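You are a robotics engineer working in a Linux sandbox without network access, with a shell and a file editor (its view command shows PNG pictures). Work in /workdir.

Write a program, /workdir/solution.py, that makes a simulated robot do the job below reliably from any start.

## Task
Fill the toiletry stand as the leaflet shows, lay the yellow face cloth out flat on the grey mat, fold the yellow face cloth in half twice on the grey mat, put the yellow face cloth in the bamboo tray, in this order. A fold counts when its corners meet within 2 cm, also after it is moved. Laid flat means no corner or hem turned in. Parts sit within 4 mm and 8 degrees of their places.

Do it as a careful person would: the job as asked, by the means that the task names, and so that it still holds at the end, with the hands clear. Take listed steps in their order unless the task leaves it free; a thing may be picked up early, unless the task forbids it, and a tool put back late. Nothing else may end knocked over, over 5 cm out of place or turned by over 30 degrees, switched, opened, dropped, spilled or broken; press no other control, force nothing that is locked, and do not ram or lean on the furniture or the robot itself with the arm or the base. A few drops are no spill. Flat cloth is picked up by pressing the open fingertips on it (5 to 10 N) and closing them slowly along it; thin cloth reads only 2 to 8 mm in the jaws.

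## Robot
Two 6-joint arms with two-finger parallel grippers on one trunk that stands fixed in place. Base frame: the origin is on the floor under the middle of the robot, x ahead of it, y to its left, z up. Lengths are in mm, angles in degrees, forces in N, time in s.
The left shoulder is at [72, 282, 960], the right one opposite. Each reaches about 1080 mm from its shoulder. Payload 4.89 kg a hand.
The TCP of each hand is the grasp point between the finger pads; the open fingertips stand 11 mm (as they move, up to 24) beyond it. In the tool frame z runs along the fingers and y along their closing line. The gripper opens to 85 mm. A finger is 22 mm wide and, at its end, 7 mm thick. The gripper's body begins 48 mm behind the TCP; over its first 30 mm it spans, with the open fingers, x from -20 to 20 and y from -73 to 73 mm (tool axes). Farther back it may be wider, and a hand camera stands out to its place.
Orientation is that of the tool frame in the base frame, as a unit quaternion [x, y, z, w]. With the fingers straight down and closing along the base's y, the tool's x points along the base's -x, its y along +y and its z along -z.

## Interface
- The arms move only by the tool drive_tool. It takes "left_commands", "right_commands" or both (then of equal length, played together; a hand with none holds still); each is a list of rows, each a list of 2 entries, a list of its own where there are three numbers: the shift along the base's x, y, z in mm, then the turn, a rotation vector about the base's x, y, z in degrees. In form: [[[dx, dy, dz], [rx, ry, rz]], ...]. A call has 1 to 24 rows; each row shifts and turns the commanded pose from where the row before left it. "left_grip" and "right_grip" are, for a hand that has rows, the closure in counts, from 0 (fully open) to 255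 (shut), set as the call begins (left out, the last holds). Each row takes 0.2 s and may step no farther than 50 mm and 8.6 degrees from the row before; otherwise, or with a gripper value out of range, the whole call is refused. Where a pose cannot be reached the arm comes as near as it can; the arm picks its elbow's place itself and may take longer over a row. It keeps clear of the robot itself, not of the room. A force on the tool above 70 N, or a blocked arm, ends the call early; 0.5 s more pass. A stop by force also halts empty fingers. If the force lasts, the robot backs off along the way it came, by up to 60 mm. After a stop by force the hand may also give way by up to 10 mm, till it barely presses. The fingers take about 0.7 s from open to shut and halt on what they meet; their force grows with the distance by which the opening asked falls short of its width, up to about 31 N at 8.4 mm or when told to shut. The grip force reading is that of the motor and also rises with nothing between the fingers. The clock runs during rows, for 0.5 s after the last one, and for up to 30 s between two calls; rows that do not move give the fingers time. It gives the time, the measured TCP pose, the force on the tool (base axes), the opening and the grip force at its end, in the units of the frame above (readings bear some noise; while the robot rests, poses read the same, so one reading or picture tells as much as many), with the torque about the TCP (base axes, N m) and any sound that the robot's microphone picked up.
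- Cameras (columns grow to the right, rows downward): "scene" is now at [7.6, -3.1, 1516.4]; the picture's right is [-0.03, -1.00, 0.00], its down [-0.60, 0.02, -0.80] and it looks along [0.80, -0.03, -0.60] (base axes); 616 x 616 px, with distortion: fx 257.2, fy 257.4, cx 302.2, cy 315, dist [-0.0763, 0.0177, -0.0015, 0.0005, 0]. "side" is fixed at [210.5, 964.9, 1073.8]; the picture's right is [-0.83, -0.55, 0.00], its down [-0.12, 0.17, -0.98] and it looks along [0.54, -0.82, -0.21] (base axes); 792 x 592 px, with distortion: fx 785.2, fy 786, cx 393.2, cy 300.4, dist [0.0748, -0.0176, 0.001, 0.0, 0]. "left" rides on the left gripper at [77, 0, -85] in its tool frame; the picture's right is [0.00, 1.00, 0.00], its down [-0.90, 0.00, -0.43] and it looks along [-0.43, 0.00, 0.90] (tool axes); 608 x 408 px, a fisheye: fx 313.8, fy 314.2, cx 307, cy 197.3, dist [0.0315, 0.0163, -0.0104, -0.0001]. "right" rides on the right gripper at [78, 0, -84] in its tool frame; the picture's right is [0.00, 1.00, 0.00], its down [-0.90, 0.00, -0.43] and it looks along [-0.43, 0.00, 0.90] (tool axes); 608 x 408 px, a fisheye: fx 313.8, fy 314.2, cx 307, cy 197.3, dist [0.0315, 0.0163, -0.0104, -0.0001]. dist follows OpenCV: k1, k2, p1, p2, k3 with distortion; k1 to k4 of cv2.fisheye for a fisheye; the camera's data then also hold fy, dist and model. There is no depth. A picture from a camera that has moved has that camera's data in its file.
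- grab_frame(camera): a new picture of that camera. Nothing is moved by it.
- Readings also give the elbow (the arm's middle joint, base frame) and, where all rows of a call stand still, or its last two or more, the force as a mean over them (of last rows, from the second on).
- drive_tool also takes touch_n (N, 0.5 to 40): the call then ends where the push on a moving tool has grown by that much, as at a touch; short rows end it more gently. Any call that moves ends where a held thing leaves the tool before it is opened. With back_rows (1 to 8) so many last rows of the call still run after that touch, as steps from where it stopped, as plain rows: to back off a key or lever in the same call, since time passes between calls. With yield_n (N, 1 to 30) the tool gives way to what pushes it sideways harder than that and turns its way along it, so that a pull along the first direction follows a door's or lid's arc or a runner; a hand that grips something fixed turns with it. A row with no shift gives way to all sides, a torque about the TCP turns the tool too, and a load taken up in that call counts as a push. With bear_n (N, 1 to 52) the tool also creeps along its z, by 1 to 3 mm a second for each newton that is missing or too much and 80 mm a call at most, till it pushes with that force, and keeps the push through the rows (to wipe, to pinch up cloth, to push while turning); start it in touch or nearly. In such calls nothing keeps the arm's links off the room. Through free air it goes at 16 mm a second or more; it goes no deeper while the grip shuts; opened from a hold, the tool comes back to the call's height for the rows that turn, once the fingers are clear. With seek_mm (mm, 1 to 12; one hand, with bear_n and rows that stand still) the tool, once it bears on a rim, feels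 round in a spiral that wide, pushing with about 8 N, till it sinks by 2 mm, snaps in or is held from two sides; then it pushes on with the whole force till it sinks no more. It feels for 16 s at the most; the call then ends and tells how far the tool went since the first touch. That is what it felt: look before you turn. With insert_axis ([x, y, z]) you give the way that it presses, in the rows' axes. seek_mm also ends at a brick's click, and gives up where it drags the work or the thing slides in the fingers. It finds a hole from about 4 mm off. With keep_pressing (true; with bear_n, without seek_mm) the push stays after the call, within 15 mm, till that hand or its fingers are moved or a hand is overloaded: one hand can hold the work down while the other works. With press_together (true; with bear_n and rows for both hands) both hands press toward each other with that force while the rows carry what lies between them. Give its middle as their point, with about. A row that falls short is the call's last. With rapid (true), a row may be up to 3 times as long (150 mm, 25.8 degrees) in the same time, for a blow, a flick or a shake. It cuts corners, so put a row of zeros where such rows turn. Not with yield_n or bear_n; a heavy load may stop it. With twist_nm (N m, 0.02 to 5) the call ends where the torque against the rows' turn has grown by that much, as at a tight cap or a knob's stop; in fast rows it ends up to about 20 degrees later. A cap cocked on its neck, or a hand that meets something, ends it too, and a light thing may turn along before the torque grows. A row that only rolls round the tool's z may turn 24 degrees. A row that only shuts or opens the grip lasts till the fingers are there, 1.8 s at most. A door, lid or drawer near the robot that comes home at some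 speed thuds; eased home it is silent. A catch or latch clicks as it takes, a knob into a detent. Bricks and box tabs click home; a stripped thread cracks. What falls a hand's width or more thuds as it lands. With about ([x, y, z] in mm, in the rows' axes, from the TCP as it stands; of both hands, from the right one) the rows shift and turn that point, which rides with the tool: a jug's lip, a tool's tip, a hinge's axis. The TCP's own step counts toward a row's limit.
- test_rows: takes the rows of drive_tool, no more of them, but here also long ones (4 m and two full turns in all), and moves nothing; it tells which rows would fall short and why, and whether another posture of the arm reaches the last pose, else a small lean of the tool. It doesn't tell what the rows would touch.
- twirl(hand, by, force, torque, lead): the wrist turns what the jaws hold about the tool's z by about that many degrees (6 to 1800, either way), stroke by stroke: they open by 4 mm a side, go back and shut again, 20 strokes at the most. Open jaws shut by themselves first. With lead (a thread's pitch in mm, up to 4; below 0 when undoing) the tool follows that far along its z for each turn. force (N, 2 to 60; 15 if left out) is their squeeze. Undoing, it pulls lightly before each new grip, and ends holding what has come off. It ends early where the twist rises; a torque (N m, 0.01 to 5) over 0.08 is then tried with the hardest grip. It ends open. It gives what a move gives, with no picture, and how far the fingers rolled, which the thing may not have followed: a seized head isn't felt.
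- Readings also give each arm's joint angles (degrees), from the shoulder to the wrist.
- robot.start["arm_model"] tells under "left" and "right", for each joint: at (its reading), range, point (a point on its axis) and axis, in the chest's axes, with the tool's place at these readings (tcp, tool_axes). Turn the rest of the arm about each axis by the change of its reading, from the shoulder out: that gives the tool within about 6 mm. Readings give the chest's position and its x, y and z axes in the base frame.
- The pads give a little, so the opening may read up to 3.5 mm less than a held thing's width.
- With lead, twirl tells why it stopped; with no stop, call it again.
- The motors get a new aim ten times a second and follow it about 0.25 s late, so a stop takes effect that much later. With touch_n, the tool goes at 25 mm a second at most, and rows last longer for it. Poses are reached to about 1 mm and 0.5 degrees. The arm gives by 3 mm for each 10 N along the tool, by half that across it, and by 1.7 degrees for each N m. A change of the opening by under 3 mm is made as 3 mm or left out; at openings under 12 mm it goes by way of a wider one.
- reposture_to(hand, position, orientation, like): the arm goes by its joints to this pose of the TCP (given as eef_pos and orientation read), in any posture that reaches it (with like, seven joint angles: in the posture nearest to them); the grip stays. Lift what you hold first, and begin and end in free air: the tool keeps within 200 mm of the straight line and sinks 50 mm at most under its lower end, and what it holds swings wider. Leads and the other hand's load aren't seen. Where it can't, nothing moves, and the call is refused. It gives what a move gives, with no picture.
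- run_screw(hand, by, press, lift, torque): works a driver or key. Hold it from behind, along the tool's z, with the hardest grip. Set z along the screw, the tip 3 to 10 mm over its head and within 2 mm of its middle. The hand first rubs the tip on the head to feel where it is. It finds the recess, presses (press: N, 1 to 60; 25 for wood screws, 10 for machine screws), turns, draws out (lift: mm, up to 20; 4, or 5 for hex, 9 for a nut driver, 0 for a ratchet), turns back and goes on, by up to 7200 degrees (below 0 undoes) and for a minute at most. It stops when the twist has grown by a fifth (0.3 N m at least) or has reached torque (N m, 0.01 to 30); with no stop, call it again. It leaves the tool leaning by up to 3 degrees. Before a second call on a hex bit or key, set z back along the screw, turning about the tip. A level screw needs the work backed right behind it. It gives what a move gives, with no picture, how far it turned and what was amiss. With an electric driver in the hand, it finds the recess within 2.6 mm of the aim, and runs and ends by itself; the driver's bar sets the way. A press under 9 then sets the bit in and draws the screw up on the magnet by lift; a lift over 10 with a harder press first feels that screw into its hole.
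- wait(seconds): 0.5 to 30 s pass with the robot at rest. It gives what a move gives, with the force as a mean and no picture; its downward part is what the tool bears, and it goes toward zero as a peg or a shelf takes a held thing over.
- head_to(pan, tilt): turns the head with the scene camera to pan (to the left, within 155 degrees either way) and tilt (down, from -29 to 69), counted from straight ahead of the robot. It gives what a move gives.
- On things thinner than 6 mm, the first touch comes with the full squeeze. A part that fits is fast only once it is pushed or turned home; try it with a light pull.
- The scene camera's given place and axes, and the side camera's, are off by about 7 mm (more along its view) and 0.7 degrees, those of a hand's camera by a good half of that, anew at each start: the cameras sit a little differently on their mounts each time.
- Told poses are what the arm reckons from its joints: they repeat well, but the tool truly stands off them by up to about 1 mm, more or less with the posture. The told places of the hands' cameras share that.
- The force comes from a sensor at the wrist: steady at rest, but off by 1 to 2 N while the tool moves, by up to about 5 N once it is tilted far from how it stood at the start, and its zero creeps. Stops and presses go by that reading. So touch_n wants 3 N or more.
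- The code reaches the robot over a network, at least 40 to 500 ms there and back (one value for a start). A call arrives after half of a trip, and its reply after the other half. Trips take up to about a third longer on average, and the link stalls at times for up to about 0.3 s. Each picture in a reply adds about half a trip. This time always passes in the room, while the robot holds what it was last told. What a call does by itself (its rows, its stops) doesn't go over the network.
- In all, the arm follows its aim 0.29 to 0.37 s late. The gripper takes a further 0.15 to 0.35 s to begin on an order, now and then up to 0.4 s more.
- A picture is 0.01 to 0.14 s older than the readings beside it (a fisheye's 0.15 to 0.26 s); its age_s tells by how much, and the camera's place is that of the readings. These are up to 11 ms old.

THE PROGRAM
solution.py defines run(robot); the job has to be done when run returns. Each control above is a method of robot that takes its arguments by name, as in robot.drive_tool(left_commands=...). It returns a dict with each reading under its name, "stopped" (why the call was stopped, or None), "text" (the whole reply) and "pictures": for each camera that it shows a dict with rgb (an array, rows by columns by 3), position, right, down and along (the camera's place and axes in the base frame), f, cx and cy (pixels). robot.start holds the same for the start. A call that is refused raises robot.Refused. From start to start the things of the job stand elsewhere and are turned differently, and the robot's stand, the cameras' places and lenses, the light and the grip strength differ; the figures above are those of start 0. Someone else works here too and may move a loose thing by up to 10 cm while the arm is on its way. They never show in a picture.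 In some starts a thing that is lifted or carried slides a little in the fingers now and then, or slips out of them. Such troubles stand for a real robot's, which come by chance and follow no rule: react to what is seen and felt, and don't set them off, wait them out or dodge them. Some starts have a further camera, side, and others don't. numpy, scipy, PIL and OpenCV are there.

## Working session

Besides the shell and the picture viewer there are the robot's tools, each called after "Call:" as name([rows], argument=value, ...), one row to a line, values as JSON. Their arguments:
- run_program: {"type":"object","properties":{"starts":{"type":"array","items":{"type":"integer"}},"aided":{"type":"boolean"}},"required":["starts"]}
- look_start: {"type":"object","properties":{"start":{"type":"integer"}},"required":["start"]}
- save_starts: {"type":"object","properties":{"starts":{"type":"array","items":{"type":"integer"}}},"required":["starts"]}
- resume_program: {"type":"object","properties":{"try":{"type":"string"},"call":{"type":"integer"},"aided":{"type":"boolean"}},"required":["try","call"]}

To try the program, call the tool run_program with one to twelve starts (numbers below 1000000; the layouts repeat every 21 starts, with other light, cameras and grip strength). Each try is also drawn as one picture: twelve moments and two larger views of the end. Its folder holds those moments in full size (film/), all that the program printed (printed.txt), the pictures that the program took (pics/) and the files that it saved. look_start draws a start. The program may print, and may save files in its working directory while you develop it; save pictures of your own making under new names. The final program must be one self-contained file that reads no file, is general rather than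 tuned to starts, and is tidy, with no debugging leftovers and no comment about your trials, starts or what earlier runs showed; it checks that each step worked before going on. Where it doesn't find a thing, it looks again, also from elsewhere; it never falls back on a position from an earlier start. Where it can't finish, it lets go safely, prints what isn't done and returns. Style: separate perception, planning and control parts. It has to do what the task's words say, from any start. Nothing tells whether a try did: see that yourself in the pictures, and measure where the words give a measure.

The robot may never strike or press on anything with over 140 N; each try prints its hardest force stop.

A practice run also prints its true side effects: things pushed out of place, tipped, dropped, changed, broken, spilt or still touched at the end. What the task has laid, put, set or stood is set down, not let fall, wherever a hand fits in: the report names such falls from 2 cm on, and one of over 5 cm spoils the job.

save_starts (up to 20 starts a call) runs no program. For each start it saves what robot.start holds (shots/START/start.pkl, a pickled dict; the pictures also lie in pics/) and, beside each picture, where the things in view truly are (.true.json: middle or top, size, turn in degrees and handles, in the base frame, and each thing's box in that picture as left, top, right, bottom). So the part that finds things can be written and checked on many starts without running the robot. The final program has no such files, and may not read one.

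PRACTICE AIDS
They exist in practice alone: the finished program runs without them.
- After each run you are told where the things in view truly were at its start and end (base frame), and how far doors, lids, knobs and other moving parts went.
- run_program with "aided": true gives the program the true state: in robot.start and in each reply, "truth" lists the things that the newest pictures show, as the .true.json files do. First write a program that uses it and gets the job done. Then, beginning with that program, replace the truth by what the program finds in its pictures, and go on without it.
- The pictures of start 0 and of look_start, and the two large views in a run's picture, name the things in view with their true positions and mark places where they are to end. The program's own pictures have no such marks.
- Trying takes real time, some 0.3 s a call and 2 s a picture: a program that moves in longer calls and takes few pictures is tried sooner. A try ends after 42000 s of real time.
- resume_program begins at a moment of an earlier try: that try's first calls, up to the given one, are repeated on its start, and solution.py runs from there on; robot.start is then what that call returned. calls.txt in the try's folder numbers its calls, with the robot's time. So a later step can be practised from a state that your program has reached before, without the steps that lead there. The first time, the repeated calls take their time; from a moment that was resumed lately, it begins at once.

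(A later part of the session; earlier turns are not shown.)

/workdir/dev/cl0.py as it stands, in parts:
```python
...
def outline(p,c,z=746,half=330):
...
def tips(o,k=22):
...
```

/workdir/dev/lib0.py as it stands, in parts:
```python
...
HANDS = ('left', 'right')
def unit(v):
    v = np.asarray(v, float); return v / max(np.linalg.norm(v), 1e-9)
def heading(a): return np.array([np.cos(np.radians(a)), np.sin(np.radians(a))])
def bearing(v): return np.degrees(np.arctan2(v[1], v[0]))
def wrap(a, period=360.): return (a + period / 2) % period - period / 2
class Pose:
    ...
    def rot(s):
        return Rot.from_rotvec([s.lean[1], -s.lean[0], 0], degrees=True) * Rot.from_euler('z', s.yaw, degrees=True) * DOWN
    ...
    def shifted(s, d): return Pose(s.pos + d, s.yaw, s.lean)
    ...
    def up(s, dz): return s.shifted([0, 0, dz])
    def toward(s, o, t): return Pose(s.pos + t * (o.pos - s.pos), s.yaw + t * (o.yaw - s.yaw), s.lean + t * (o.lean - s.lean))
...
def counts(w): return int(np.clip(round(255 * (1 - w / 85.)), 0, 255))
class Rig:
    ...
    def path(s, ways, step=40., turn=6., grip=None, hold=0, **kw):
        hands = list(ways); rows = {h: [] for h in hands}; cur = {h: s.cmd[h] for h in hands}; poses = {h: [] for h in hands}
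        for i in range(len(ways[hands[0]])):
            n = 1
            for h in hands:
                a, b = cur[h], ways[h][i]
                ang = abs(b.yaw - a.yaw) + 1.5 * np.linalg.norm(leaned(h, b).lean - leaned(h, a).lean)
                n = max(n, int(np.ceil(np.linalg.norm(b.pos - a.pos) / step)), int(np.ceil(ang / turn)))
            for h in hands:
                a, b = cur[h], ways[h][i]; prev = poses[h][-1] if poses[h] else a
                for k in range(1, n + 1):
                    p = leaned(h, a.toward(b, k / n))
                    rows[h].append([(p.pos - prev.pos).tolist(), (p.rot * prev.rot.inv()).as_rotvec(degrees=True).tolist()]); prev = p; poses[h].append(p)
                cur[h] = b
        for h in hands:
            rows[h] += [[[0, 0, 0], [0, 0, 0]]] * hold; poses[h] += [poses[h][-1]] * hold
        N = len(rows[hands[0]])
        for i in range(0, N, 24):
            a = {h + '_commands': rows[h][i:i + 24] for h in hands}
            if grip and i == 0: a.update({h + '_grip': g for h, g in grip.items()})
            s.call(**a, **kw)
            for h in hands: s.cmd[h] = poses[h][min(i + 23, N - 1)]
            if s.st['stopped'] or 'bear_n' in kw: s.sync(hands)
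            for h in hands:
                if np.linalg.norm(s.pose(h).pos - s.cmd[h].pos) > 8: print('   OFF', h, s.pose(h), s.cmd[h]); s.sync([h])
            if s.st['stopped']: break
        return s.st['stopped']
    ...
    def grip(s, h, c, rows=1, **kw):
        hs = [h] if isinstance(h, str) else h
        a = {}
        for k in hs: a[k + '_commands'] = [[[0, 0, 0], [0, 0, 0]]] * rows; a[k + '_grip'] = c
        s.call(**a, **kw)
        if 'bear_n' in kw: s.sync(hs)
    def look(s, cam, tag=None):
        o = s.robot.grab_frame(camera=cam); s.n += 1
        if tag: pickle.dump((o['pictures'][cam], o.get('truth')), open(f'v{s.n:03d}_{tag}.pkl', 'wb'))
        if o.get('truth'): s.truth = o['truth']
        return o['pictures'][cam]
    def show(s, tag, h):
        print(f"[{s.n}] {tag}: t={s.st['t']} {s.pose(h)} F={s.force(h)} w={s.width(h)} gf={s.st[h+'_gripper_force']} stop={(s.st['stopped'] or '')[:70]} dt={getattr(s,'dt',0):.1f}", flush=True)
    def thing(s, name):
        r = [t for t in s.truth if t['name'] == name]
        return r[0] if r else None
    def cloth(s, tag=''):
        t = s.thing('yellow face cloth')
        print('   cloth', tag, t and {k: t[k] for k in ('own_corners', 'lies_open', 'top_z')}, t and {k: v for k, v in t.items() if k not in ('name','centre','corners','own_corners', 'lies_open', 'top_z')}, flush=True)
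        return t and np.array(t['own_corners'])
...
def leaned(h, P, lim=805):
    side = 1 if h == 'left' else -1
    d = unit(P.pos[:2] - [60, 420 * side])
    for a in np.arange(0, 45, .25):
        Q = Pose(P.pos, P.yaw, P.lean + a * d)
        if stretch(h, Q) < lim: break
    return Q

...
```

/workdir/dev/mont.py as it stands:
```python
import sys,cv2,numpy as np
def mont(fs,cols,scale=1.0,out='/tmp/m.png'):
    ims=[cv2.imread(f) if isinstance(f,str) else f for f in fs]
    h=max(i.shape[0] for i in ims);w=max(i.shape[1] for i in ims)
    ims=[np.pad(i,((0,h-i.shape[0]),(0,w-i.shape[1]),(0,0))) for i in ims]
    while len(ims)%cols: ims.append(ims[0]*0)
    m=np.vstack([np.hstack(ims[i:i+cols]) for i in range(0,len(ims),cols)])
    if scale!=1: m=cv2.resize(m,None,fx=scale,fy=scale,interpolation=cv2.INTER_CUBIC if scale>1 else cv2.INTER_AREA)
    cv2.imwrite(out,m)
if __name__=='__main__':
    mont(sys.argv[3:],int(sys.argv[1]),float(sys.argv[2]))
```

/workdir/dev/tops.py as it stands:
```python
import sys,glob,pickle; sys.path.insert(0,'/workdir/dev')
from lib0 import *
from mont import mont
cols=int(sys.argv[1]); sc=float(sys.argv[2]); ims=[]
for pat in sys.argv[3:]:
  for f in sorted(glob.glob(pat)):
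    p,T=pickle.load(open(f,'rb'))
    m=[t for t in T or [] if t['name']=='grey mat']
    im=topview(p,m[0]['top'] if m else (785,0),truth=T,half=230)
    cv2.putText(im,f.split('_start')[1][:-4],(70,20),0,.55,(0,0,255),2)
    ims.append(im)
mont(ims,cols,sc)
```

Call:
run_program(starts=[0,2,3,5,6,10], aided=true)

```text
start 0: the program ran to its end; ended at 139 s after 52 calls; force stops 0; side effects: none; picture: runs/008_start0/film.png
truly, at the start (base frame, mm): toiletry stand middle [830.0, 246.0, 751.0], turned -95.0 degrees; footed soap dish middle [700.0, 412.0, 756.0], turned -83.0 degrees; shampoo bottle middle [920.0, 478.0, 782.0], turned 65.0 degrees; shower gel bottle middle [847.0, 354.0, 782.0], turned -103.0 degrees; lotion bottle middle [626.0, 459.0, 782.0], turned -79.0 degrees; tooth mug middle [962.0, 366.0, 777.0], turned 63.0 degrees; round guest soap middle [826.0, 516.0, 750.0], turned 36.0 degrees; yellow face cloth middle [991.0, -355.0, 758.0], its own corners [[1059.0, -271.0, 743.0], [1026.0, -414.0, 743.0], [986.0, -458.0, 743.0], [886.0, -264.0, 748.0]], 35% lying open; grey mat top [785.0, 0.0, 743.0], turned -90.0 degrees; bamboo tray top [736.0, -317.0, 746.0], turned -89.0 degrees; bamboo tray middle [736.0, -317.0, 753.0], turned -89.0 degrees
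truly, at the end (base frame, mm): toiletry stand middle [828.0, 239.0, 751.0], turned -94.0 degrees; footed soap dish middle [700.0, 412.0, 756.0], turned -83.0 degrees; shampoo bottle middle [920.0, 478.0, 782.0], turned 65.0 degrees; shower gel bottle middle [847.0, 354.0, 782.0], turned -103.0 degrees; lotion bottle middle [626.0, 459.0, 782.0], turned -79.0 degrees; tooth mug middle [962.0, 366.0, 777.0], turned 63.0 degrees; round guest soap middle [826.0, 516.0, 750.0], turned 36.0 degrees; yellow face cloth middle [673.0, 26.0, 748.0], its own corners [[651.0, 94.0, 746.0], [730.0, 205.0, 743.0], [845.0, -52.0, 746.0], [579.0, -144.0, 743.0]], 81% lying open; grey mat top [785.0, 0.0, 743.0], turned -90.0 degrees; bamboo tray top [736.0, -317.0, 746.0], turned -89.0 degrees; bamboo tray middle [736.0, -317.0, 753.0], turned -89.0 degrees

start 2: the program ran to its end; ended at 160 s after 53 calls; force stops 0; side effects: none; picture: runs/008_start2/film.png
truly, at the start (base frame, mm): toiletry stand middle [785.0, 250.0, 751.0], turned -90.0 degrees; footed soap dish middle [639.0, 353.0, 756.0], turned -101.0 degrees; shampoo bottle middle [831.0, 325.0, 782.0], turned -151.0 degrees; shower gel bottle middle [943.0, 424.0, 782.0], turned 72.0 degrees; lotion bottle middle [854.0, 404.0, 782.0], turned -142.0 degrees; tooth mug middle [939.0, 341.0, 777.0], turned 2.0 degrees; round guest soap middle [683.0, 554.0, 750.0], turned 155.0 degrees; yellow face cloth middle [991.0, -328.0, 760.0], its own corners [[1052.0, -236.0, 743.0], [1046.0, -376.0, 743.0], [1014.0, -432.0, 743.0], [871.0, -253.0, 748.0]], 36% lying open; grey mat top [785.0, 0.0, 743.0], turned -90.0 degrees; bamboo tray top [709.0, -328.0, 746.0], turned -90.0 degrees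; bamboo tray middle [709.0, -328.0, 753.0], turned -90.0 degrees
truly, at the end (base frame, mm): toiletry stand middle [786.0, 258.0, 751.0], turned -90.0 degrees; footed soap dish middle [639.0, 353.0, 756.0], turned -101.0 degrees; shampoo bottle middle [831.0, 325.0, 782.0], turned -151.0 degrees; shower gel bottle middle [943.0, 424.0, 782.0], turned 72.0 degrees; lotion bottle middle [854.0, 404.0, 782.0], turned -142.0 degrees; tooth mug middle [939.0, 341.0, 777.0], turned 2.0 degrees; round guest soap middle [683.0, 554.0, 750.0], turned 155.0 degrees; yellow face cloth middle [805.0, 28.0, 747.0], its own corners [[939.0, 171.0, 746.0], [940.0, -102.0, 746.0], [663.0, -110.0, 746.0], [657.0, 153.0, 748.0]], 97% lying open; grey mat top [785.0, 0.0, 743.0], turned -90.0 degrees; bamboo tray top [709.0, -328.0, 746.0], turned -90.0 degrees; bamboo tray middle [709.0, -328.0, 753.0], turned -90.0 degrees

start 3: the program ran to its end; ended at 152 s after 52 calls; force stops 0; side effects: none; picture: runs/008_start3/film.png
truly, at the start (base frame, mm): toiletry stand middle [830.0, 259.0, 751.0], turned -92.0 degrees; footed soap dish middle [657.0, 424.0, 756.0], turned 131.0 degrees; shampoo bottle middle [660.0, 340.0, 782.0], turned -54.0 degrees; shower gel bottle middle [830.0, 439.0, 782.0], turned 71.0 degrees; lotion bottle middle [957.0, 442.0, 782.0], turned 173.0 degrees; tooth mug middle [756.0, 391.0, 777.0], turned -58.0 degrees; round guest soap middle [765.0, 519.0, 750.0], turned -3.0 degrees; yellow face cloth middle [962.0, -360.0, 758.0], its own corners [[1036.0, -285.0, 743.0], [993.0, -421.0, 745.0], [951.0, -462.0, 743.0], [859.0, -260.0, 748.0]], 36% lying open; grey mat top [785.0, 0.0, 743.0], turned -90.0 degrees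; bamboo tray top [733.0, -317.0, 746.0], turned -84.0 degrees; bamboo tray middle [733.0, -317.0, 753.0], turned -84.0 degrees
truly, at the end (base frame, mm): toiletry stand middle [832.0, 257.0, 751.0], turned -91.0 degrees; footed soap dish middle [657.0, 424.0, 756.0], turned 131.0 degrees; shampoo bottle middle [660.0, 340.0, 782.0], turned -54.0 degrees; shower gel bottle middle [830.0, 439.0, 782.0], turned 71.0 degrees; lotion bottle middle [957.0, 442.0, 782.0], turned 173.0 degrees; tooth mug middle [756.0, 391.0, 777.0], turned -58.0 degrees; round guest soap middle [765.0, 519.0, 750.0], turned -3.0 degrees; yellow face cloth middle [763.0, -109.0, 751.0], its own corners [[733.0, -137.0, 746.0], [968.0, -108.0, 745.0], [757.0, -130.0, 746.0], [565.0, -77.0, 738.0]], 65% lying open; grey mat top [785.0, 0.0, 743.0], turned -90.0 degrees; bamboo tray top [733.0, -317.0, 746.0], turned -84.0 degrees; bamboo tray middle [733.0, -317.0, 753.0], turned -84.0 degrees

start 5: the program ran to its end; ended at 134 s after 52 calls; force stops 0; side effects: none; picture: runs/008_start5/film.png
truly, at the start (base frame, mm): toiletry stand middle [798.0, 211.0, 751.0], turned -89.0 degrees; footed soap dish middle [642.0, 312.0, 756.0], turned -130.0 degrees; shampoo bottle middle [808.0, 333.0, 782.0], turned 121.0 degrees; shower gel bottle middle [888.0, 358.0, 782.0], turned -159.0 degrees; lotion bottle middle [759.0, 449.0, 782.0], turned -153.0 degrees; tooth mug middle [738.0, 301.0, 777.0], turned -23.0 degrees; round guest soap middle [690.0, 407.0, 750.0], turned -71.0 degrees; yellow face cloth middle [1001.0, -354.0, 757.0], its own corners [[1084.0, -278.0, 743.0], [1029.0, -418.0, 743.0], [979.0, -457.0, 743.0], [920.0, -240.0, 747.0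]], 36% lying open; grey mat top [785.0, -50.0, 743.0], turned -90.0 degrees; bamboo tray top [724.0, -410.0, 746.0], turned -85.0 degrees; bamboo tray middle [724.0, -410.0, 753.0], turned -85.0 degrees
truly, at the end (base frame, mm): toiletry stand middle [798.0, 211.0, 751.0], turned -89.0 degrees; footed soap dish middle [642.0, 312.0, 756.0], turned -130.0 degrees; shampoo bottle middle [808.0, 333.0, 782.0], turned 121.0 degrees; shower gel bottle middle [888.0, 358.0, 782.0], turned -159.0 degrees; lotion bottle middle [759.0, 449.0, 782.0], turned -153.0 degrees; tooth mug middle [738.0, 301.0, 777.0], turned -23.0 degrees; round guest soap middle [690.0, 407.0, 750.0], turned -71.0 degrees; yellow face cloth middle [769.0, 43.0, 755.0], its own corners [[706.0, 109.0, 746.0], [942.0, 57.0, 746.0], [851.0, -7.0, 747.0], [584.0, 34.0, 753.0]], 40% lying open; grey mat top [785.0, -50.0, 743.0], turned -90.0 degrees; bamboo tray top [724.0, -410.0, 746.0], turned -85.0 degrees; bamboo tray middle [724.0, -410.0, 753.0], turned -85.0 degrees

start 6: the program ran to its end; ended at 145 s after 53 calls; force stops 1, the hardest at 70 N; side effects: none; picture: runs/008_start6/film.png
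truly, at the start (base frame, mm): toiletry stand middle [782.0, 245.0, 751.0], turned -91.0 degrees; footed soap dish middle [877.0, 377.0, 756.0], turned 0.0 degrees; shampoo bottle middle [887.0, 547.0, 782.0], turned 13.0 degrees; shower gel bottle middle [980.0, 262.0, 782.0], turned 54.0 degrees; lotion bottle middle [711.0, 334.0, 782.0], turned -162.0 degrees; tooth mug middle [802.0, 368.0, 777.0], turned -6.0 degrees; round guest soap middle [814.0, 521.0, 750.0], turned -1.0 degrees; yellow face cloth middle [984.0, -329.0, 760.0], its own corners [[1045.0, -236.0, 743.0], [1036.0, -377.0, 743.0], [1005.0, -432.0, 743.0], [865.0, -254.0, 748.0]], 36% lying open; grey mat top [785.0, 0.0, 743.0], turned -90.0 degrees; bamboo tray top [712.0, -332.0, 746.0], turned -93.0 degrees; bamboo tray middle [712.0, -332.0, 753.0], turned -93.0 degrees
truly, at the end (base frame, mm): toiletry stand middle [783.0, 247.0, 751.0], turned -92.0 degrees; footed soap dish middle [877.0, 377.0, 756.0], turned 0.0 degrees; shampoo bottle middle [887.0, 547.0, 782.0], turned 13.0 degrees; shower gel bottle middle [980.0, 262.0, 782.0], turned 54.0 degrees; lotion bottle middle [711.0, 334.0, 782.0], turned -162.0 degrees; tooth mug middle [802.0, 368.0, 777.0], turned -6.0 degrees; round guest soap middle [814.0, 521.0, 750.0], turned -1.0 degrees; yellow face cloth middle [760.0, 109.0, 758.0], its own corners [[864.0, 179.0, 746.0], [653.0, 119.0, 746.0], [589.0, 75.0, 743.0], [810.0, 145.0, 746.0]], 38% lying open; grey mat top [785.0, 0.0, 743.0], turned -90.0 degrees; bamboo tray top [712.0, -332.0, 746.0], turned -93.0 degrees; bamboo tray middle [712.0, -332.0, 753.0], turned -93.0 degrees

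start 10: the program crashed; ended at 110 s after 40 calls; force stops 0; side effects: none; picture: runs/008_start10/film.png
truly, at the start (base frame, mm): toiletry stand middle [834.0, 301.0, 751.0], turned -88.0 degrees; footed soap dish middle [617.0, 399.0, 756.0], turned 17.0 degrees; shampoo bottle middle [825.0, 409.0, 782.0], turned 129.0 degrees; shower gel bottle middle [736.0, 623.0, 782.0], turned 5.0 degrees; lotion bottle middle [884.0, 529.0, 782.0], turned -26.0 degrees; tooth mug middle [942.0, 435.0, 777.0], turned -64.0 degrees; round guest soap middle [640.0, 488.0, 750.0], turned -126.0 degrees; yellow face cloth middle [1009.0, -288.0, 760.0], its own corners [[1074.0, -199.0, 743.0], [1060.0, -339.0, 743.0], [1027.0, -392.0, 743.0], [892.0, -208.0, 748.0]], 35% lying open; grey mat top [785.0, 50.0, 743.0], turned -90.0 degrees; bamboo tray top [715.0, -251.0, 746.0], turned -94.0 degrees; bamboo tray middle [715.0, -251.0, 753.0], turned -94.0 degrees
truly, at the end (base frame, mm): toiletry stand middle [834.0, 301.0, 751.0], turned -88.0 degrees; footed soap dish middle [617.0, 399.0, 756.0], turned 17.0 degrees; shampoo bottle middle [825.0, 409.0, 782.0], turned 129.0 degrees; shower gel bottle middle [736.0, 623.0, 782.0], turned 5.0 degrees; lotion bottle middle [884.0, 529.0, 782.0], turned -26.0 degrees; tooth mug middle [942.0, 435.0, 777.0], turned -64.0 degrees; round guest soap middle [640.0, 488.0, 750.0], turned -126.0 degrees; yellow face cloth middle [809.0, 43.0, 746.0], its own corners [[677.0, -102.0, 748.0], [662.0, 181.0, 746.0], [939.0, 180.0, 746.0], [927.0, -68.0, 746.0]], 100% lying open; grey mat top [785.0, 50.0, 743.0], turned -90.0 degrees; bamboo tray top [715.0, -251.0, 746.0], turned -94.0 degrees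; bamboo tray middle [715.0, -251.0, 753.0], turned -94.0 degrees; leaflet middle [1152.0, 170.0, 873.0], turned -80.0 degrees
Traceback (most recent call last):
  File "solution.py", line 66, in run
    r.path({h:[PS[h].up(130)] for h in HANDS})
    ~~~~~~^^^^^^^^^^^^^^^^^^^^^^^^^^^^^^^^^^^^
  File "/workdir/dev/lib0.py", line 79, in path
    s.call(**a, **kw)
    ~~~~~~^^^^^^^^^^^
  File "/workdir/dev/lib0.py", line 55, in call
    t = time.time(); s.st = s.robot.drive_tool(**kw); s.n += 1
                            ~~~~~~~~~~~~~~~~~~^^^^^^
Refused: row 14 steps farther than a row can; nothing moved
```

```bash
cd /workdir; for s in 0 2 3 5 6 10; do echo == $s; grep -E 'shut|OFF|pair|^E |stop=s' runs/008_start$s/log.txt | sed -E 's/Pose//; s/ dt=.*//; s/ +/ /g'| cut -c1-175; done; python3 dev/tops.py 4 0.75 'runs/008_start*/v*_[kse]*.pkl'
```

```text
== 0
[6] shut: t=16.0 ([ 891.9 -283.6 766.9], 32.8, [ 0.1 -0.1]) F=[ 0.7 -1.9 7.2] w=6.5 gf=4.9 stop=
E Tip([673.8 51.7] a=116 b=4.8 in=-31)
[15] shut: t=44.0 ([691.7 40.6 770.5], 58.4, [ 0.3 -0.3]) F=[ 0.9 -1.7 8. ] w=6.0 gf=21.1 stop=
pair (np.float64(15.169455095156493), Tip([820.7 -44.9] a=95 b=0.9 in=156), Tip([707.8 211.7] a=94 b=2.9 in=-107), array([0.9, 0.4]))
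[29] shut: t=84.5 ([699.7 194. 777.2], -16.7, [-0.2 0.3]) F=[-0.1 -0.3 0.2] w=0.0 gf=25.3 stop=
[29] shut: t=84.5 ([801.7 -35.7 769.8], 66.5, [-0.5 0.2]) F=[-0.8 0.6 7.9] w=5.2 gf=4.1 stop=
[30] hang: t=86.1 ([700.1 193.9 839.6], -16.7, [0. 0.2]) F=[ 0.3 -0.4 -0.3] w=0.0 gf=24.8 stop=stopped in row 4 (right hand): the held thing left the tool; the comma
[30] hang: t=86.1 ([800.9 -35.6 834.6], 66.5, [-0.2 0. ]) F=[-0.3 0. 0.3] w=0.0 gf=24.8 stop=stopped in row 4 (right hand): the held thing left the tool; the comma
pair (np.float64(22.992209808011193), Tip([829.4 -47.3] a=100 b=1.6 in=155), Tip([718.9 204.7] a=95 b=2.4 in=-110), array([0.9, 0.4]))
[43] shut: t=120.0 ([712.7 186. 769.2], -20.7, [-0.1 -0.1]) F=[-0.9 -1.7 5.8] w=0.0 gf=25.2 stop=
[43] shut: t=120.0 ([812.4 -38.9 769.9], 65.3, [-0.2 0. ]) F=[-1.1 0.2 6.7] w=5.2 gf=3.8 stop=
[44] hang: t=121.3 ([711.9 186.8 834.1], -20.7, [-0.2 0. ]) F=[ 0. -0.6 -0.5] w=0.0 gf=25.2 stop=stopped in row 4 (right hand): the held thing left the tool; the comma
[44] hang: t=121.3 ([812.3 -38.7 834.2], 65.3, [ 0.3 -0.1]) F=[ 0.3 -0.1 -0.2] w=0.0 gf=24.9 stop=stopped in row 4 (right hand): the held thing left the tool; the comma
== 2
[6] shut: t=17.8 ([ 888.6 -275.5 767.9], 43.5, [ 0.1 -0.1]) F=[-0.1 -0.3 7.2] w=6.3 gf=8.2 stop=
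E Tip([640. 17.6] a=112 b=1.9 in=-22)
[15] shut: t=49.5 ([660.4 7.9 772.7], 68.1, [0.4 0. ]) F=[ 2.8 -0.4 7.9] w=11.9 gf=25.5 stop=
pair (np.float64(41.582218581954564), Tip([832.7 -85.8] a=97 b=1.1 in=147), Tip([761.2 187.9] a=120 b=0.4 in=-101), array([1. , 0.3]))
[29] shut: t=91.5 ([756.4 167. 770.4], -11.8, [ 0.2 -0.1]) F=[-1.8 -6.7 7.6] w=6.3 gf=12.8 stop=
[29] shut: t=91.5 ([813.5 -72.8 771.3], 57.4, [-0.3 0.2]) F=[-4.7 3.2 7.5] w=7.3 gf=4.0 stop=
[30] hang: t=92.9 ([755.6 170.5 828.9], -11.5, [-0.2 0.3]) F=[0.1 0.7 0.3] w=4.3 gf=27.5 stop=stopped in row 3 (right hand): the held thing left the tool; the comma
[30] hang: t=92.9 ([814.5 -75.4 829.5], 57.4, [ 0. -0.3]) F=[-0.3 -0.4 0.2] w=0.0 gf=15.5 stop=stopped in row 3 (right hand): the held thing left the tool; the comma
pair (np.float64(102.29301461476526), Tip([954.9 111. ] a=98 b=4.9 in=176), Tip([786.5 241. ] a=117 b=4.4 in=-87), array([0.6, 0.8]))
[44] shut: t=132.6 ([788.2 219.8 786. ], 2.9, [ 0.2 -0.3]) F=[ 2.4 -2.3 7. ] w=5.3 gf=19.8 stop=
[44] shut: t=132.6 ([935.5 102.9 771.6], 86.6, [12.1 40.4]) F=[-5. 2.4 5.4] w=6.3 gf=4.7 stop=
== 3
[6] shut: t=16.0 ([ 869.6 -276.8 766.7], 33.8, [ 0.1 -0.4]) F=[ 1. -1.5 8.5] w=6.9 gf=3.8 stop=
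E Tip([643.3 23.8] a=108 b=5.1 in=-23)
[15] shut: t=48.4 ([664.6 14.7 771. ], 66.9, [ 0.6 -0.3]) F=[ 1.4 -1.6 9.2] w=7.6 gf=18.2 stop=
pair (np.float64(12.527765784599783), Tip([829.6 -92.1] a=90 b=2.1 in=147), Tip([761.5 179.8] a=93 b=3.1 in=-118), array([1. , 0.2]))
[29] shut: t=90.6 ([749. 161.6 770.3], -27.8, [0.4 0.6]) F=[-0.5 -7. 7. ] w=5.0 gf=31.1 stop=
[29] shut: t=90.6 ([810.2 -81.7 770.4], 57.6, [-0.3 0.5]) F=[-3.9 3.3 6.1] w=4.3 gf=3.6 stop=
[30] hang: t=92.1 ([749.3 163.5 849.4], -27.4, [-0.2 0.5]) F=[-0.4 -0.3 -0.8] w=5.0 gf=30.7 stop=stopped in row 3 (right hand): the held thing left the tool; the comma
[30] hang: t=92.1 ([810.2 -82.7 848.1], 57.5, [-0.3 -0.4]) F=[ 0.4 -0.4 -1. ] w=0.0 gf=25.4 stop=stopped in row 3 (right hand): the held thing left the tool; the comma
pair (np.float64(90.75214290511357), Tip([934.4 86.6] a=77 b=8.2 in=146), Tip([702.6 214.7] a=105 b=1.8 in=-65), array([0.5, 0.9]))
[43] shut: t=125.7 ([710.9 197.9 770.7], 25.4, [0.2 0.1]) F=[-1.1 -0.6 0. ] w=0.0 gf=17.4 stop=
[43] shut: t=125.7 ([912.9 89.6 773.6], 56.2, [15.5 23.6]) F=[-2.6 0.8 6.3] w=6.9 gf=19.8 stop=
== 5
[6] shut: t=11.2 ([ 926.1 -264.5 767.5], 20.8, [ 0. -0.1]) F=[ 0.7 -2.3 6.8] w=4.5 gf=43.1 stop=
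E Tip([668.2 -3.5] a=113 b=4.0 in=-16)
[15] shut: t=43.2 ([689.8 -9.9 770.7], 74.4, [ 0.6 -0.1]) F=[ 3.6 -1.3 7.4] w=7.3 gf=11.2 stop=
pair (np.float64(27.006979565037508), Tip([ 794.5 -100.5] a=83 b=3.1 in=159), Tip([679.3 148.5] a=91 b=4.4 in=-111), array([0.9, 0.4]))
[29] shut: t=81.2 ([669.9 129.2 770.2], -20.9, [0.8 0.7]) F=[ 0.5 -3.3 6.3] w=7.7 gf=7.4 stop=
[29] shut: t=81.2 ([775.2 -90.7 770.8], 69.4, [-0.1 0.2]) F=[-0.1 0.7 6.2] w=0.0 gf=28.1 stop=
[30] hang: t=82.6 ([669.2 132.3 850. ], -20.9, [-0.1 0.4]) F=[-0.4 0.1 0.1] w=4.5 gf=43.9 stop=stopped in row 3 (right hand): the held thing left the tool; the comma
[30] hang: t=82.6 ([775.7 -92.6 851.2], 69.4, [ 0.3 -0.4]) F=[ 0.2 -0.3 0. ] w=0.0 gf=28.3 stop=stopped in row 3 (right hand): the held thing left the tool; the comma
pair (np.float64(92.73323713669282), Tip([928.8 84.1] a=119 b=3.6 in=-132), Tip([680. 108.6] a=97 b=3.2 in=-60), array([0.1, 1. ]))
 OFF right ([818.8 -80.6 931.9], 97.8, [ 17.9 -16.4]) Pose([823.8 -71.5 930.9], 100.1, [ 18.3 -16.6])
 OFF left ([688.1 61. 957.8], 22.4, [1.3 0.3]) Pose([689.9 91.3 905. ], 29.6, [0. 0.])
 OFF right ([820.6 -77.6 931.8], 98.4, [ 18.1 -16.7]) Pose([905.8 77.9 905. ], 137.7, [ 36.6 -16.2])
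 OFF left ([687.8 63.1 947.3], 23.0, [ 1.2 -0.2]) Pose([689.9 91.3 775. ], 29.6, [0. 0.])
 OFF right ([821.5 -74.5 929.9], 98.9, [ 18.2 -16.5]) Pose([905.8 77.9 775. ], 137.7, [ 35.5 -16.8])
[44] shut: t=114.1 ([688.3 63.2 932.3], 23.0, [ 1.2 -0.2]) F=[0.5 0.4 0.8] w=0.0 gf=33.7 stop=
[44] shut: t=114.1 ([826.7 -79.3 916.4], 98.9, [ 18.2 -16.5]) F=[ 0.2 -1.1 0. ] w=0.0 gf=35.5 stop=
== 6
[6] shut: t=15.8 ([ 883.7 -272.4 767. ], 44.0, [ 0.4 -0.1]) F=[ 0.3 -0.7 7. ] w=6.9 gf=6.7 stop=
E Tip([632.4 8.2] a=137 b=1.5 in=-39)
[15] shut: t=44.3 ([648.8 -5.3 769.2], 50.9, [ 0.3 -0.3]) F=[ 3. -2.2 5.3] w=7.6 gf=18.5 stop=
pair (np.float64(18.544746275213555), Tip([839.6 -95. ] a=89 b=2.2 in=148), Tip([787.1 174.8] a=87 b=4.9 in=-128), array([1. , 0.2]))
[29] shut: t=85.0 ([773.8 157.9 769.4], -37.4, [0.5 0.3]) F=[-0.1 -2.7 7.7] w=5.6 gf=11.7 stop=
[29] shut: t=85.0 ([821. -81.5 770.4], 58.4, [0.3 0. ]) F=[-1.8 2.1 7.7] w=2.4 gf=4.5 stop=
[30] hang: t=86.4 ([772.8 160.8 827.7], -37.4, [-0.2 0.5]) F=[0.5 0.1 0.6] w=4.8 gf=20.0 stop=stopped in row 3 (right hand): the held thing left the tool; the comma
[30] hang: t=86.4 ([821.5 -83.7 828.2], 58.4, [ 0. -0.3]) F=[ 0. 0.7 -0.7] w=0.4 gf=0.0 stop=stopped in row 3 (right hand): the held thing left the tool; the comma
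pair (np.float64(65.71947594378514), Tip([937.3 126.4] a=105 b=2.1 in=-153), Tip([696.7 226.9] a=101 b=2.5 in=-87), array([0.4, 0.9]))
[41] above: t=114.2 ([697. 210.3 783.2], 2.7, [-0.4 0.3]) F=[ 0.8 -0.2 1.2] w=41.6 gf=0.3 stop=stopped in row 4 (left hand): the force on the tool passed its limit a
[41] above: t=114.2 ([924.7 103.7 780. ], 117.3, [ 9. 45.1]) F=[ 0.8 -3.5 1.7] w=43.3 gf=0.0 stop=stopped in row 4 (left hand): the force on the tool passed its limit a
[44] shut: t=119.1 ([698. 210.2 785.2], 2.9, [-0.1 0.2]) F=[0.1 0.9 7.3] w=3.2 gf=19.9 stop=
[44] shut: t=119.1 ([925. 106.5 777.1], 117.3, [ 9. 45.1]) F=[ 0.9 -4.3 1.3] w=0.0 gf=14.6 stop=
== 10
[6] shut: t=15.2 ([ 907. -220.8 766.5], 39.7, [ 0. -0.5]) F=[ 1.2 -1.4 7.1] w=7.7 gf=3.0 stop=
E Tip([876. 82.6] a=127 b=2.8 in=175)
[15] shut: t=47.2 ([855.9 83.6 770.2], 85.1, [-0.3 0. ]) F=[-4. 0.1 6.7] w=6.7 gf=5.1 stop=
pair (np.float64(43.326330614860645), Tip([ 603. -117.9] a=98 b=3.4 in=82), Tip([746.5 106.2] a=89 b=1.9 in=-157), array([ 0.8, -0.5]))
[29] shut: t=82.5 ([726.5 95.8 773.2], 113.1, [ 0. -0.2]) F=[-4.1 -2.4 7.4] w=3.5 gf=25.0 stop=
[29] shut: t=82.5 ([604.2 -97.1 769.4], -8.1, [0.2 0.8]) F=[0.5 4.6 7.9] w=4.8 gf=24.6 stop=
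pair (np.float64(44.084597443971106), Tip([936.5 179.1] a=98 b=3.1 in=-134), Tip([662.4 181.1] a=92 b=2.3 in=-44), array([0., 1.]))
```

View /tmp/m.png

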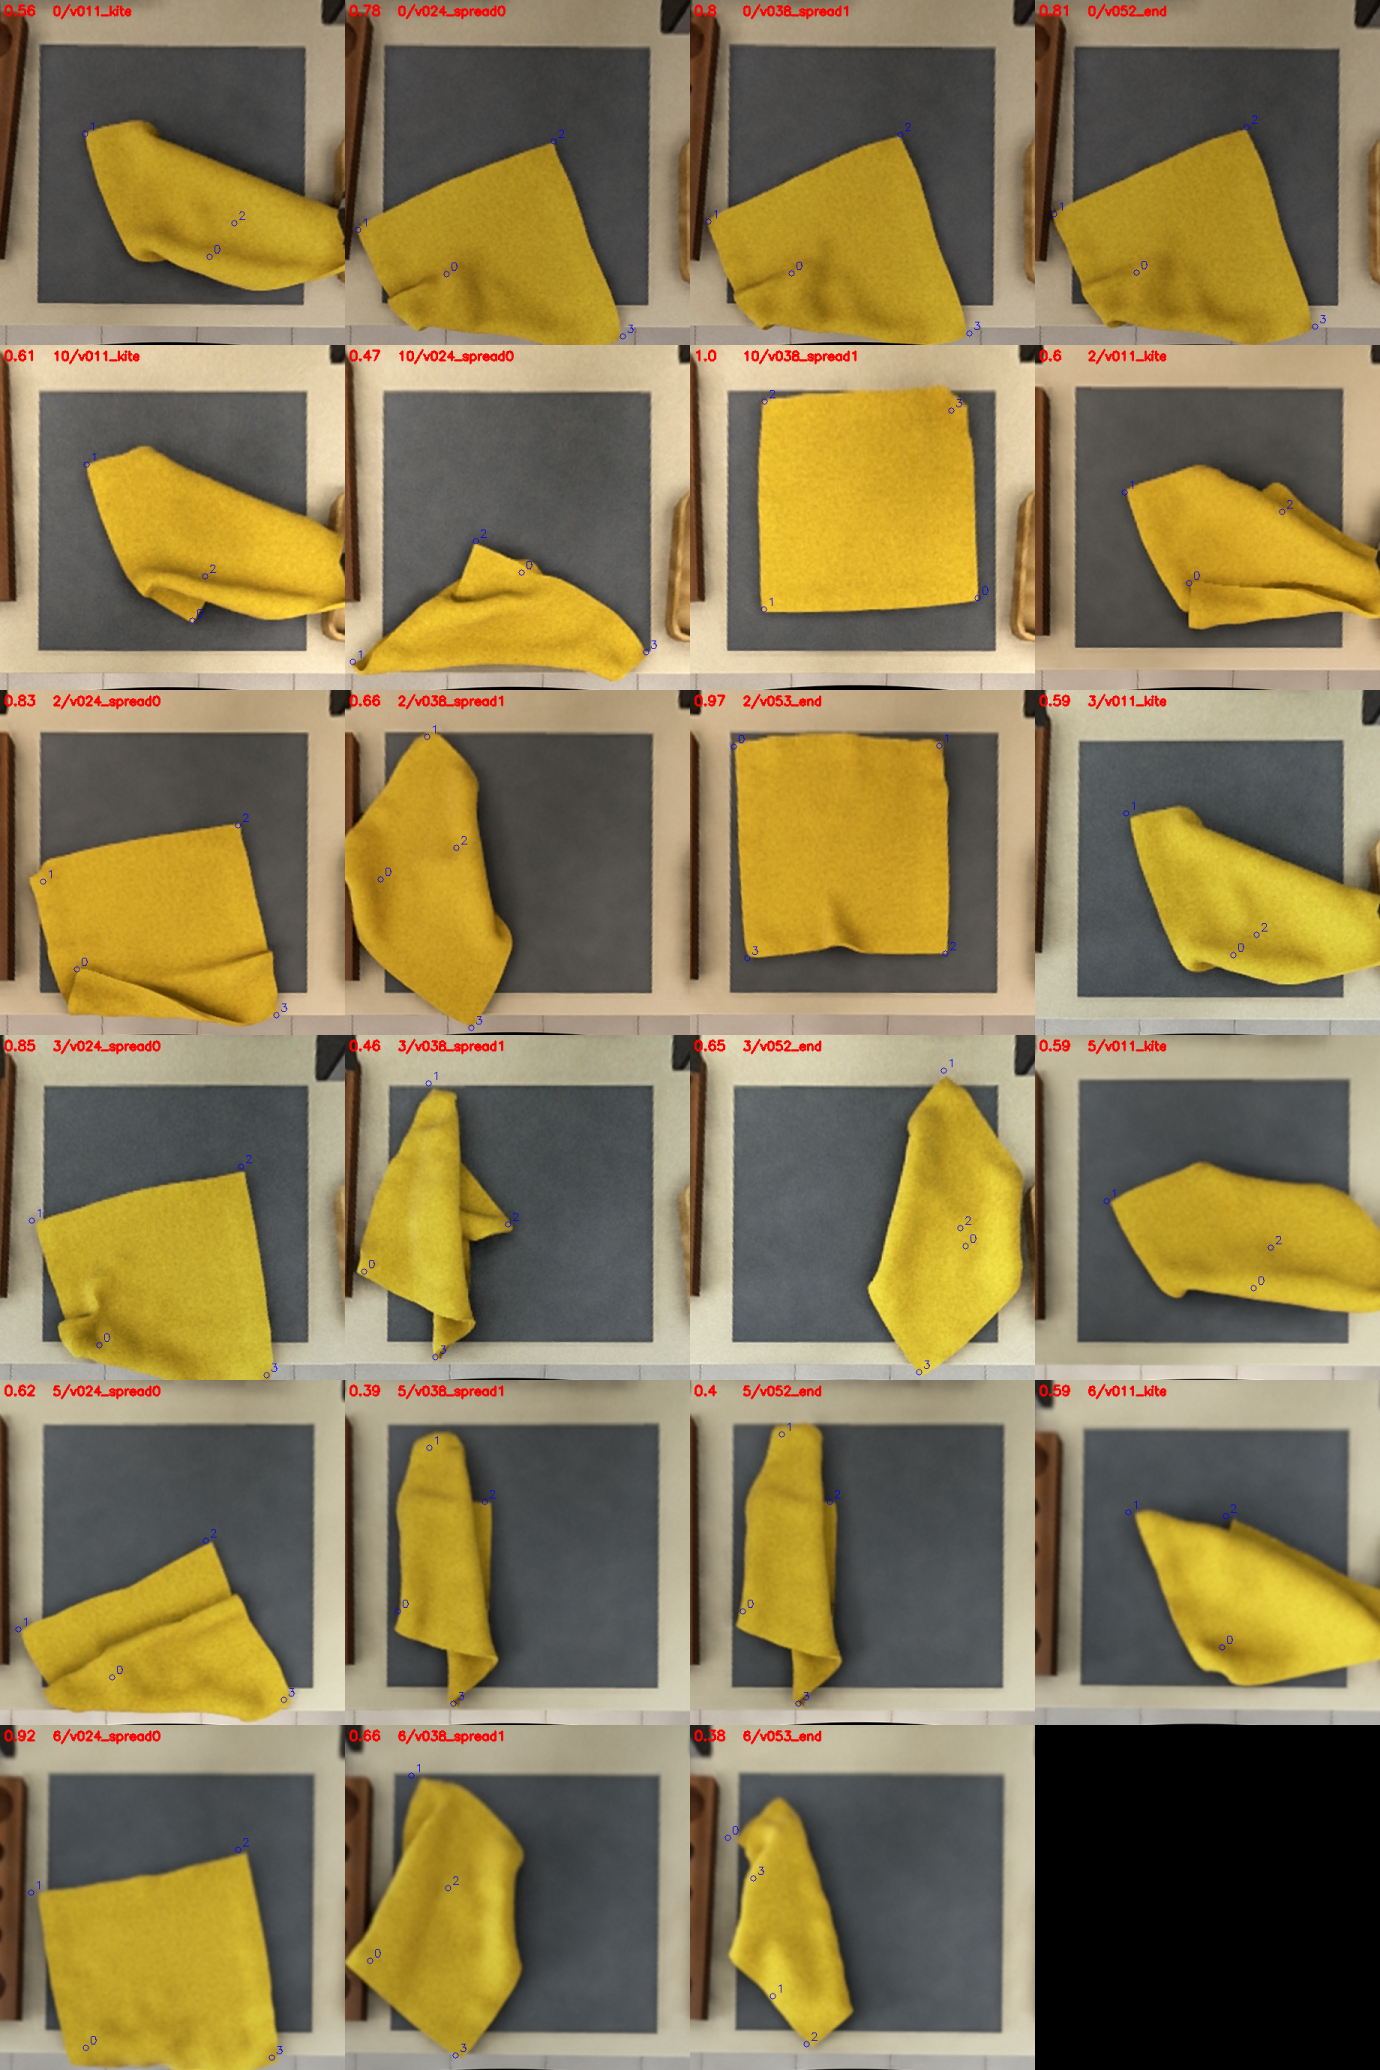

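```bash
cd /workdir; python3 - <<'E'
s=open('dev/lib0.py').read()
s=s.replace("""                    p = leaned(h, a.toward(b, k / n))
                    rows[h].append""","""                    p = leaned(h, a.toward(b, k / n))
                    assert (p.rot * prev.rot.inv()).magnitude() < np.radians(8.6), (p, prev)
                    rows[h].append""")
s=s.replace("lim=805","lim=812")
open('dev/lib0.py','w').write(s)
E
cat >> dev/cl0.py <<'E'
def edge_pose(h,corner,along,inward,side=16,inset=20,z=775):
    yaw=wrap(bearing(inward)-90,180)
    opts=[y for y in (yaw-180,yaw,yaw+180) if abs(y-(-15 if h=='left' else 15))<155]
    yaw=max(opts,key=lambda y:heading(180+y)@(np.array([-.3,-1])))
    return Pose([*(corner[:2]+along*side+inward*inset),z],yaw)
def pinch2(r,PS,opening=42,force=7):
    hs=list(PS)
    r.path({h:[PS[h].up(60),PS[h]] for h in hs},grip={h:counts(opening) for h in hs})
    r.grip(hs,counts(opening),rows=2,bear_n=force)
    for h in hs: r.show('bear',h)
    r.grip(hs,counts(16),rows=2,bear_n=force)
    for h in hs: r.show('bear2',h)
    r.grip(hs,255,rows=1)
    for h in hs: r.show('shut',h)
    r.path({h:[r.cmd[h].up(12)] for h in hs},step=6,hold=2)
    for h in hs: r.show('raised',h)
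def survey(r,m,tag,right_away=True):
    w={'left':[Pose([m[0]-110,m[1]+10,1120],0,(6,0))]}
    if right_away: w['right']=[Pose([m[0]-180,m[1]-420,1000])]
    r.path(w,grip={'left':0})
    p=r.look('left',tag); o=outline(p,m); T=tips(o); print(tag,T); return o,T
E
cat > solution.py <<'E'
import sys; sys.path.insert(0,'/workdir/dev')
from cl0 import *
def run(robot):
    r = Rig(robot); r.look('left')
    C = r.cloth(); mat=np.array(r.thing('grey mat')['top']); m=mat[:2]
    a,b=C[1,:2],C[2,:2]; e=unit(a-b); inw=np.array([-e[1],e[0]])
    PS={'left':edge_pose('left',a,-e,inw),'right':edge_pose('right',b,e,inw)}; print(PS)
    r.path({h:[PS[h].up(130)] for h in HANDS})
    pinch2(r,PS); r.look('left','pinch'); r.look('right','pinch'); r.cloth()
    chord=np.linalg.norm(PS['left'].pos-PS['right'].pos); turn=wrap(90-bearing(e)); print(chord,turn)
    Y={h:PS[h].yaw+turn for h in HANDS}
    def both(x,z,lean=0,c=chord):
        return {'left':Pose([x,m[1]+c/2,z],Y['left'],(lean,0)),'right':Pose([x,m[1]-c/2,z],Y['right'],(lean,0))}
    def go(*seq,**kw): return r.path({h:[s[h] for s in seq] for h in HANDS},**kw)
    go(both(m[0]-50,900),both(m[0]-150,1060),both(m[0]-210,1060),step=30,hold=2)
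    for h in HANDS: r.show('hang',h)
    r.cloth(); r.look('side')
    go(both(m[0]-210,1010),both(m[0]-140,990),both(m[0]+40,830),both(m[0]+90,785),both(m[0]+105,772),step=25)
    for h in HANDS: r.show('laid',h)
    r.cloth(); r.look('side')
    r.grip(list(HANDS),counts(40),rows=1)
    r.path({h:[r.cmd[h].up(30),r.cmd[h].up(120)] for h in HANDS},step=20); r.cloth()
    survey(r,m,'flat'); C=r.cloth()
    # fold 1
    a,b=C[1,:2],C[2,:2]; e=unit(a-b); inw=np.array([-e[1],e[0]])
    PS={'left':edge_pose('left',a,-e,inw),'right':edge_pose('right',b,e,inw)}
    r.path({h:[PS[h].up(130)] for h in HANDS})
    pinch2(r,PS); r.look('left','pinch'); C=r.cloth()
    G={'left':C[0,:2]-e*16-inw*12,'right':C[3,:2]+e*16-inw*12}
    S={h:r.cmd[h] for h in HANDS}
    seq=[]
    for f,z,l in ((.05,25,0),(.2,70,0),(.5,105,10),(.8,75,25),(.95,35,30),(1,5,30)):
        seq.append({h:Pose([*(S[h].pos[:2]+f*(G[h]-S[h].pos[:2])-[23*np.sin(np.radians(l)),0]),770+z],S[h].yaw,(l,0)) for h in HANDS})
    go(*seq,step=20)
    for h in HANDS: r.show('folded',h)
    r.cloth(); r.look('side'); r.look('right','folded')
    r.grip(list(HANDS),counts(25),rows=1); r.cloth()
    r.path({h:[r.cmd[h].shifted([-15,0,25]),r.cmd[h].shifted([-30,0,120])] for h in HANDS},step=20); r.cloth()
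    survey(r,m,'fold1'); C=r.cloth(); r.look('side')
E
```

```text
(no output)
```

Call:
resume_program(try="008_start3", call=24, aided=true)

```text
start 3: the program ran to its end; ended at 151 s after 32 calls; force stops 0; side effects: none; picture: runs/009_start3/film.png
truly, at the start (base frame, mm): toiletry stand middle [830.0, 259.0, 751.0], turned -92.0 degrees; footed soap dish middle [657.0, 424.0, 756.0], turned 131.0 degrees; shampoo bottle middle [660.0, 340.0, 782.0], turned -54.0 degrees; shower gel bottle middle [830.0, 439.0, 782.0], turned 71.0 degrees; lotion bottle middle [957.0, 442.0, 782.0], turned 173.0 degrees; tooth mug middle [756.0, 391.0, 777.0], turned -58.0 degrees; round guest soap middle [765.0, 519.0, 750.0], turned -3.0 degrees; yellow face cloth middle [962.0, -360.0, 758.0], its own corners [[1036.0, -285.0, 743.0], [993.0, -421.0, 745.0], [951.0, -462.0, 743.0], [859.0, -260.0, 748.0]], 36% lying open; grey mat top [785.0, 0.0, 743.0], turned -90.0 degrees; bamboo tray top [733.0, -317.0, 746.0], turned -84.0 degrees; bamboo tray middle [733.0, -317.0, 753.0], turned -84.0 degrees
truly, at the end (base frame, mm): toiletry stand middle [830.0, 259.0, 751.0], turned -92.0 degrees; footed soap dish middle [657.0, 424.0, 756.0], turned 131.0 degrees; shampoo bottle middle [660.0, 340.0, 782.0], turned -54.0 degrees; shower gel bottle middle [830.0, 439.0, 782.0], turned 71.0 degrees; lotion bottle middle [957.0, 442.0, 782.0], turned 173.0 degrees; tooth mug middle [756.0, 391.0, 777.0], turned -58.0 degrees; round guest soap middle [765.0, 519.0, 750.0], turned -3.0 degrees; yellow face cloth middle [695.0, 3.0, 750.0], its own corners [[637.0, 146.0, 746.0], [623.0, 143.0, 764.0], [615.0, -137.0, 754.0], [636.0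, -140.0, 746.0]], 53% lying open; grey mat top [785.0, 0.0, 743.0], turned -90.0 degrees; bamboo tray top [733.0, -317.0, 746.0], turned -84.0 degrees; bamboo tray middle [733.0, -317.0, 753.0], turned -84.0 degrees
```

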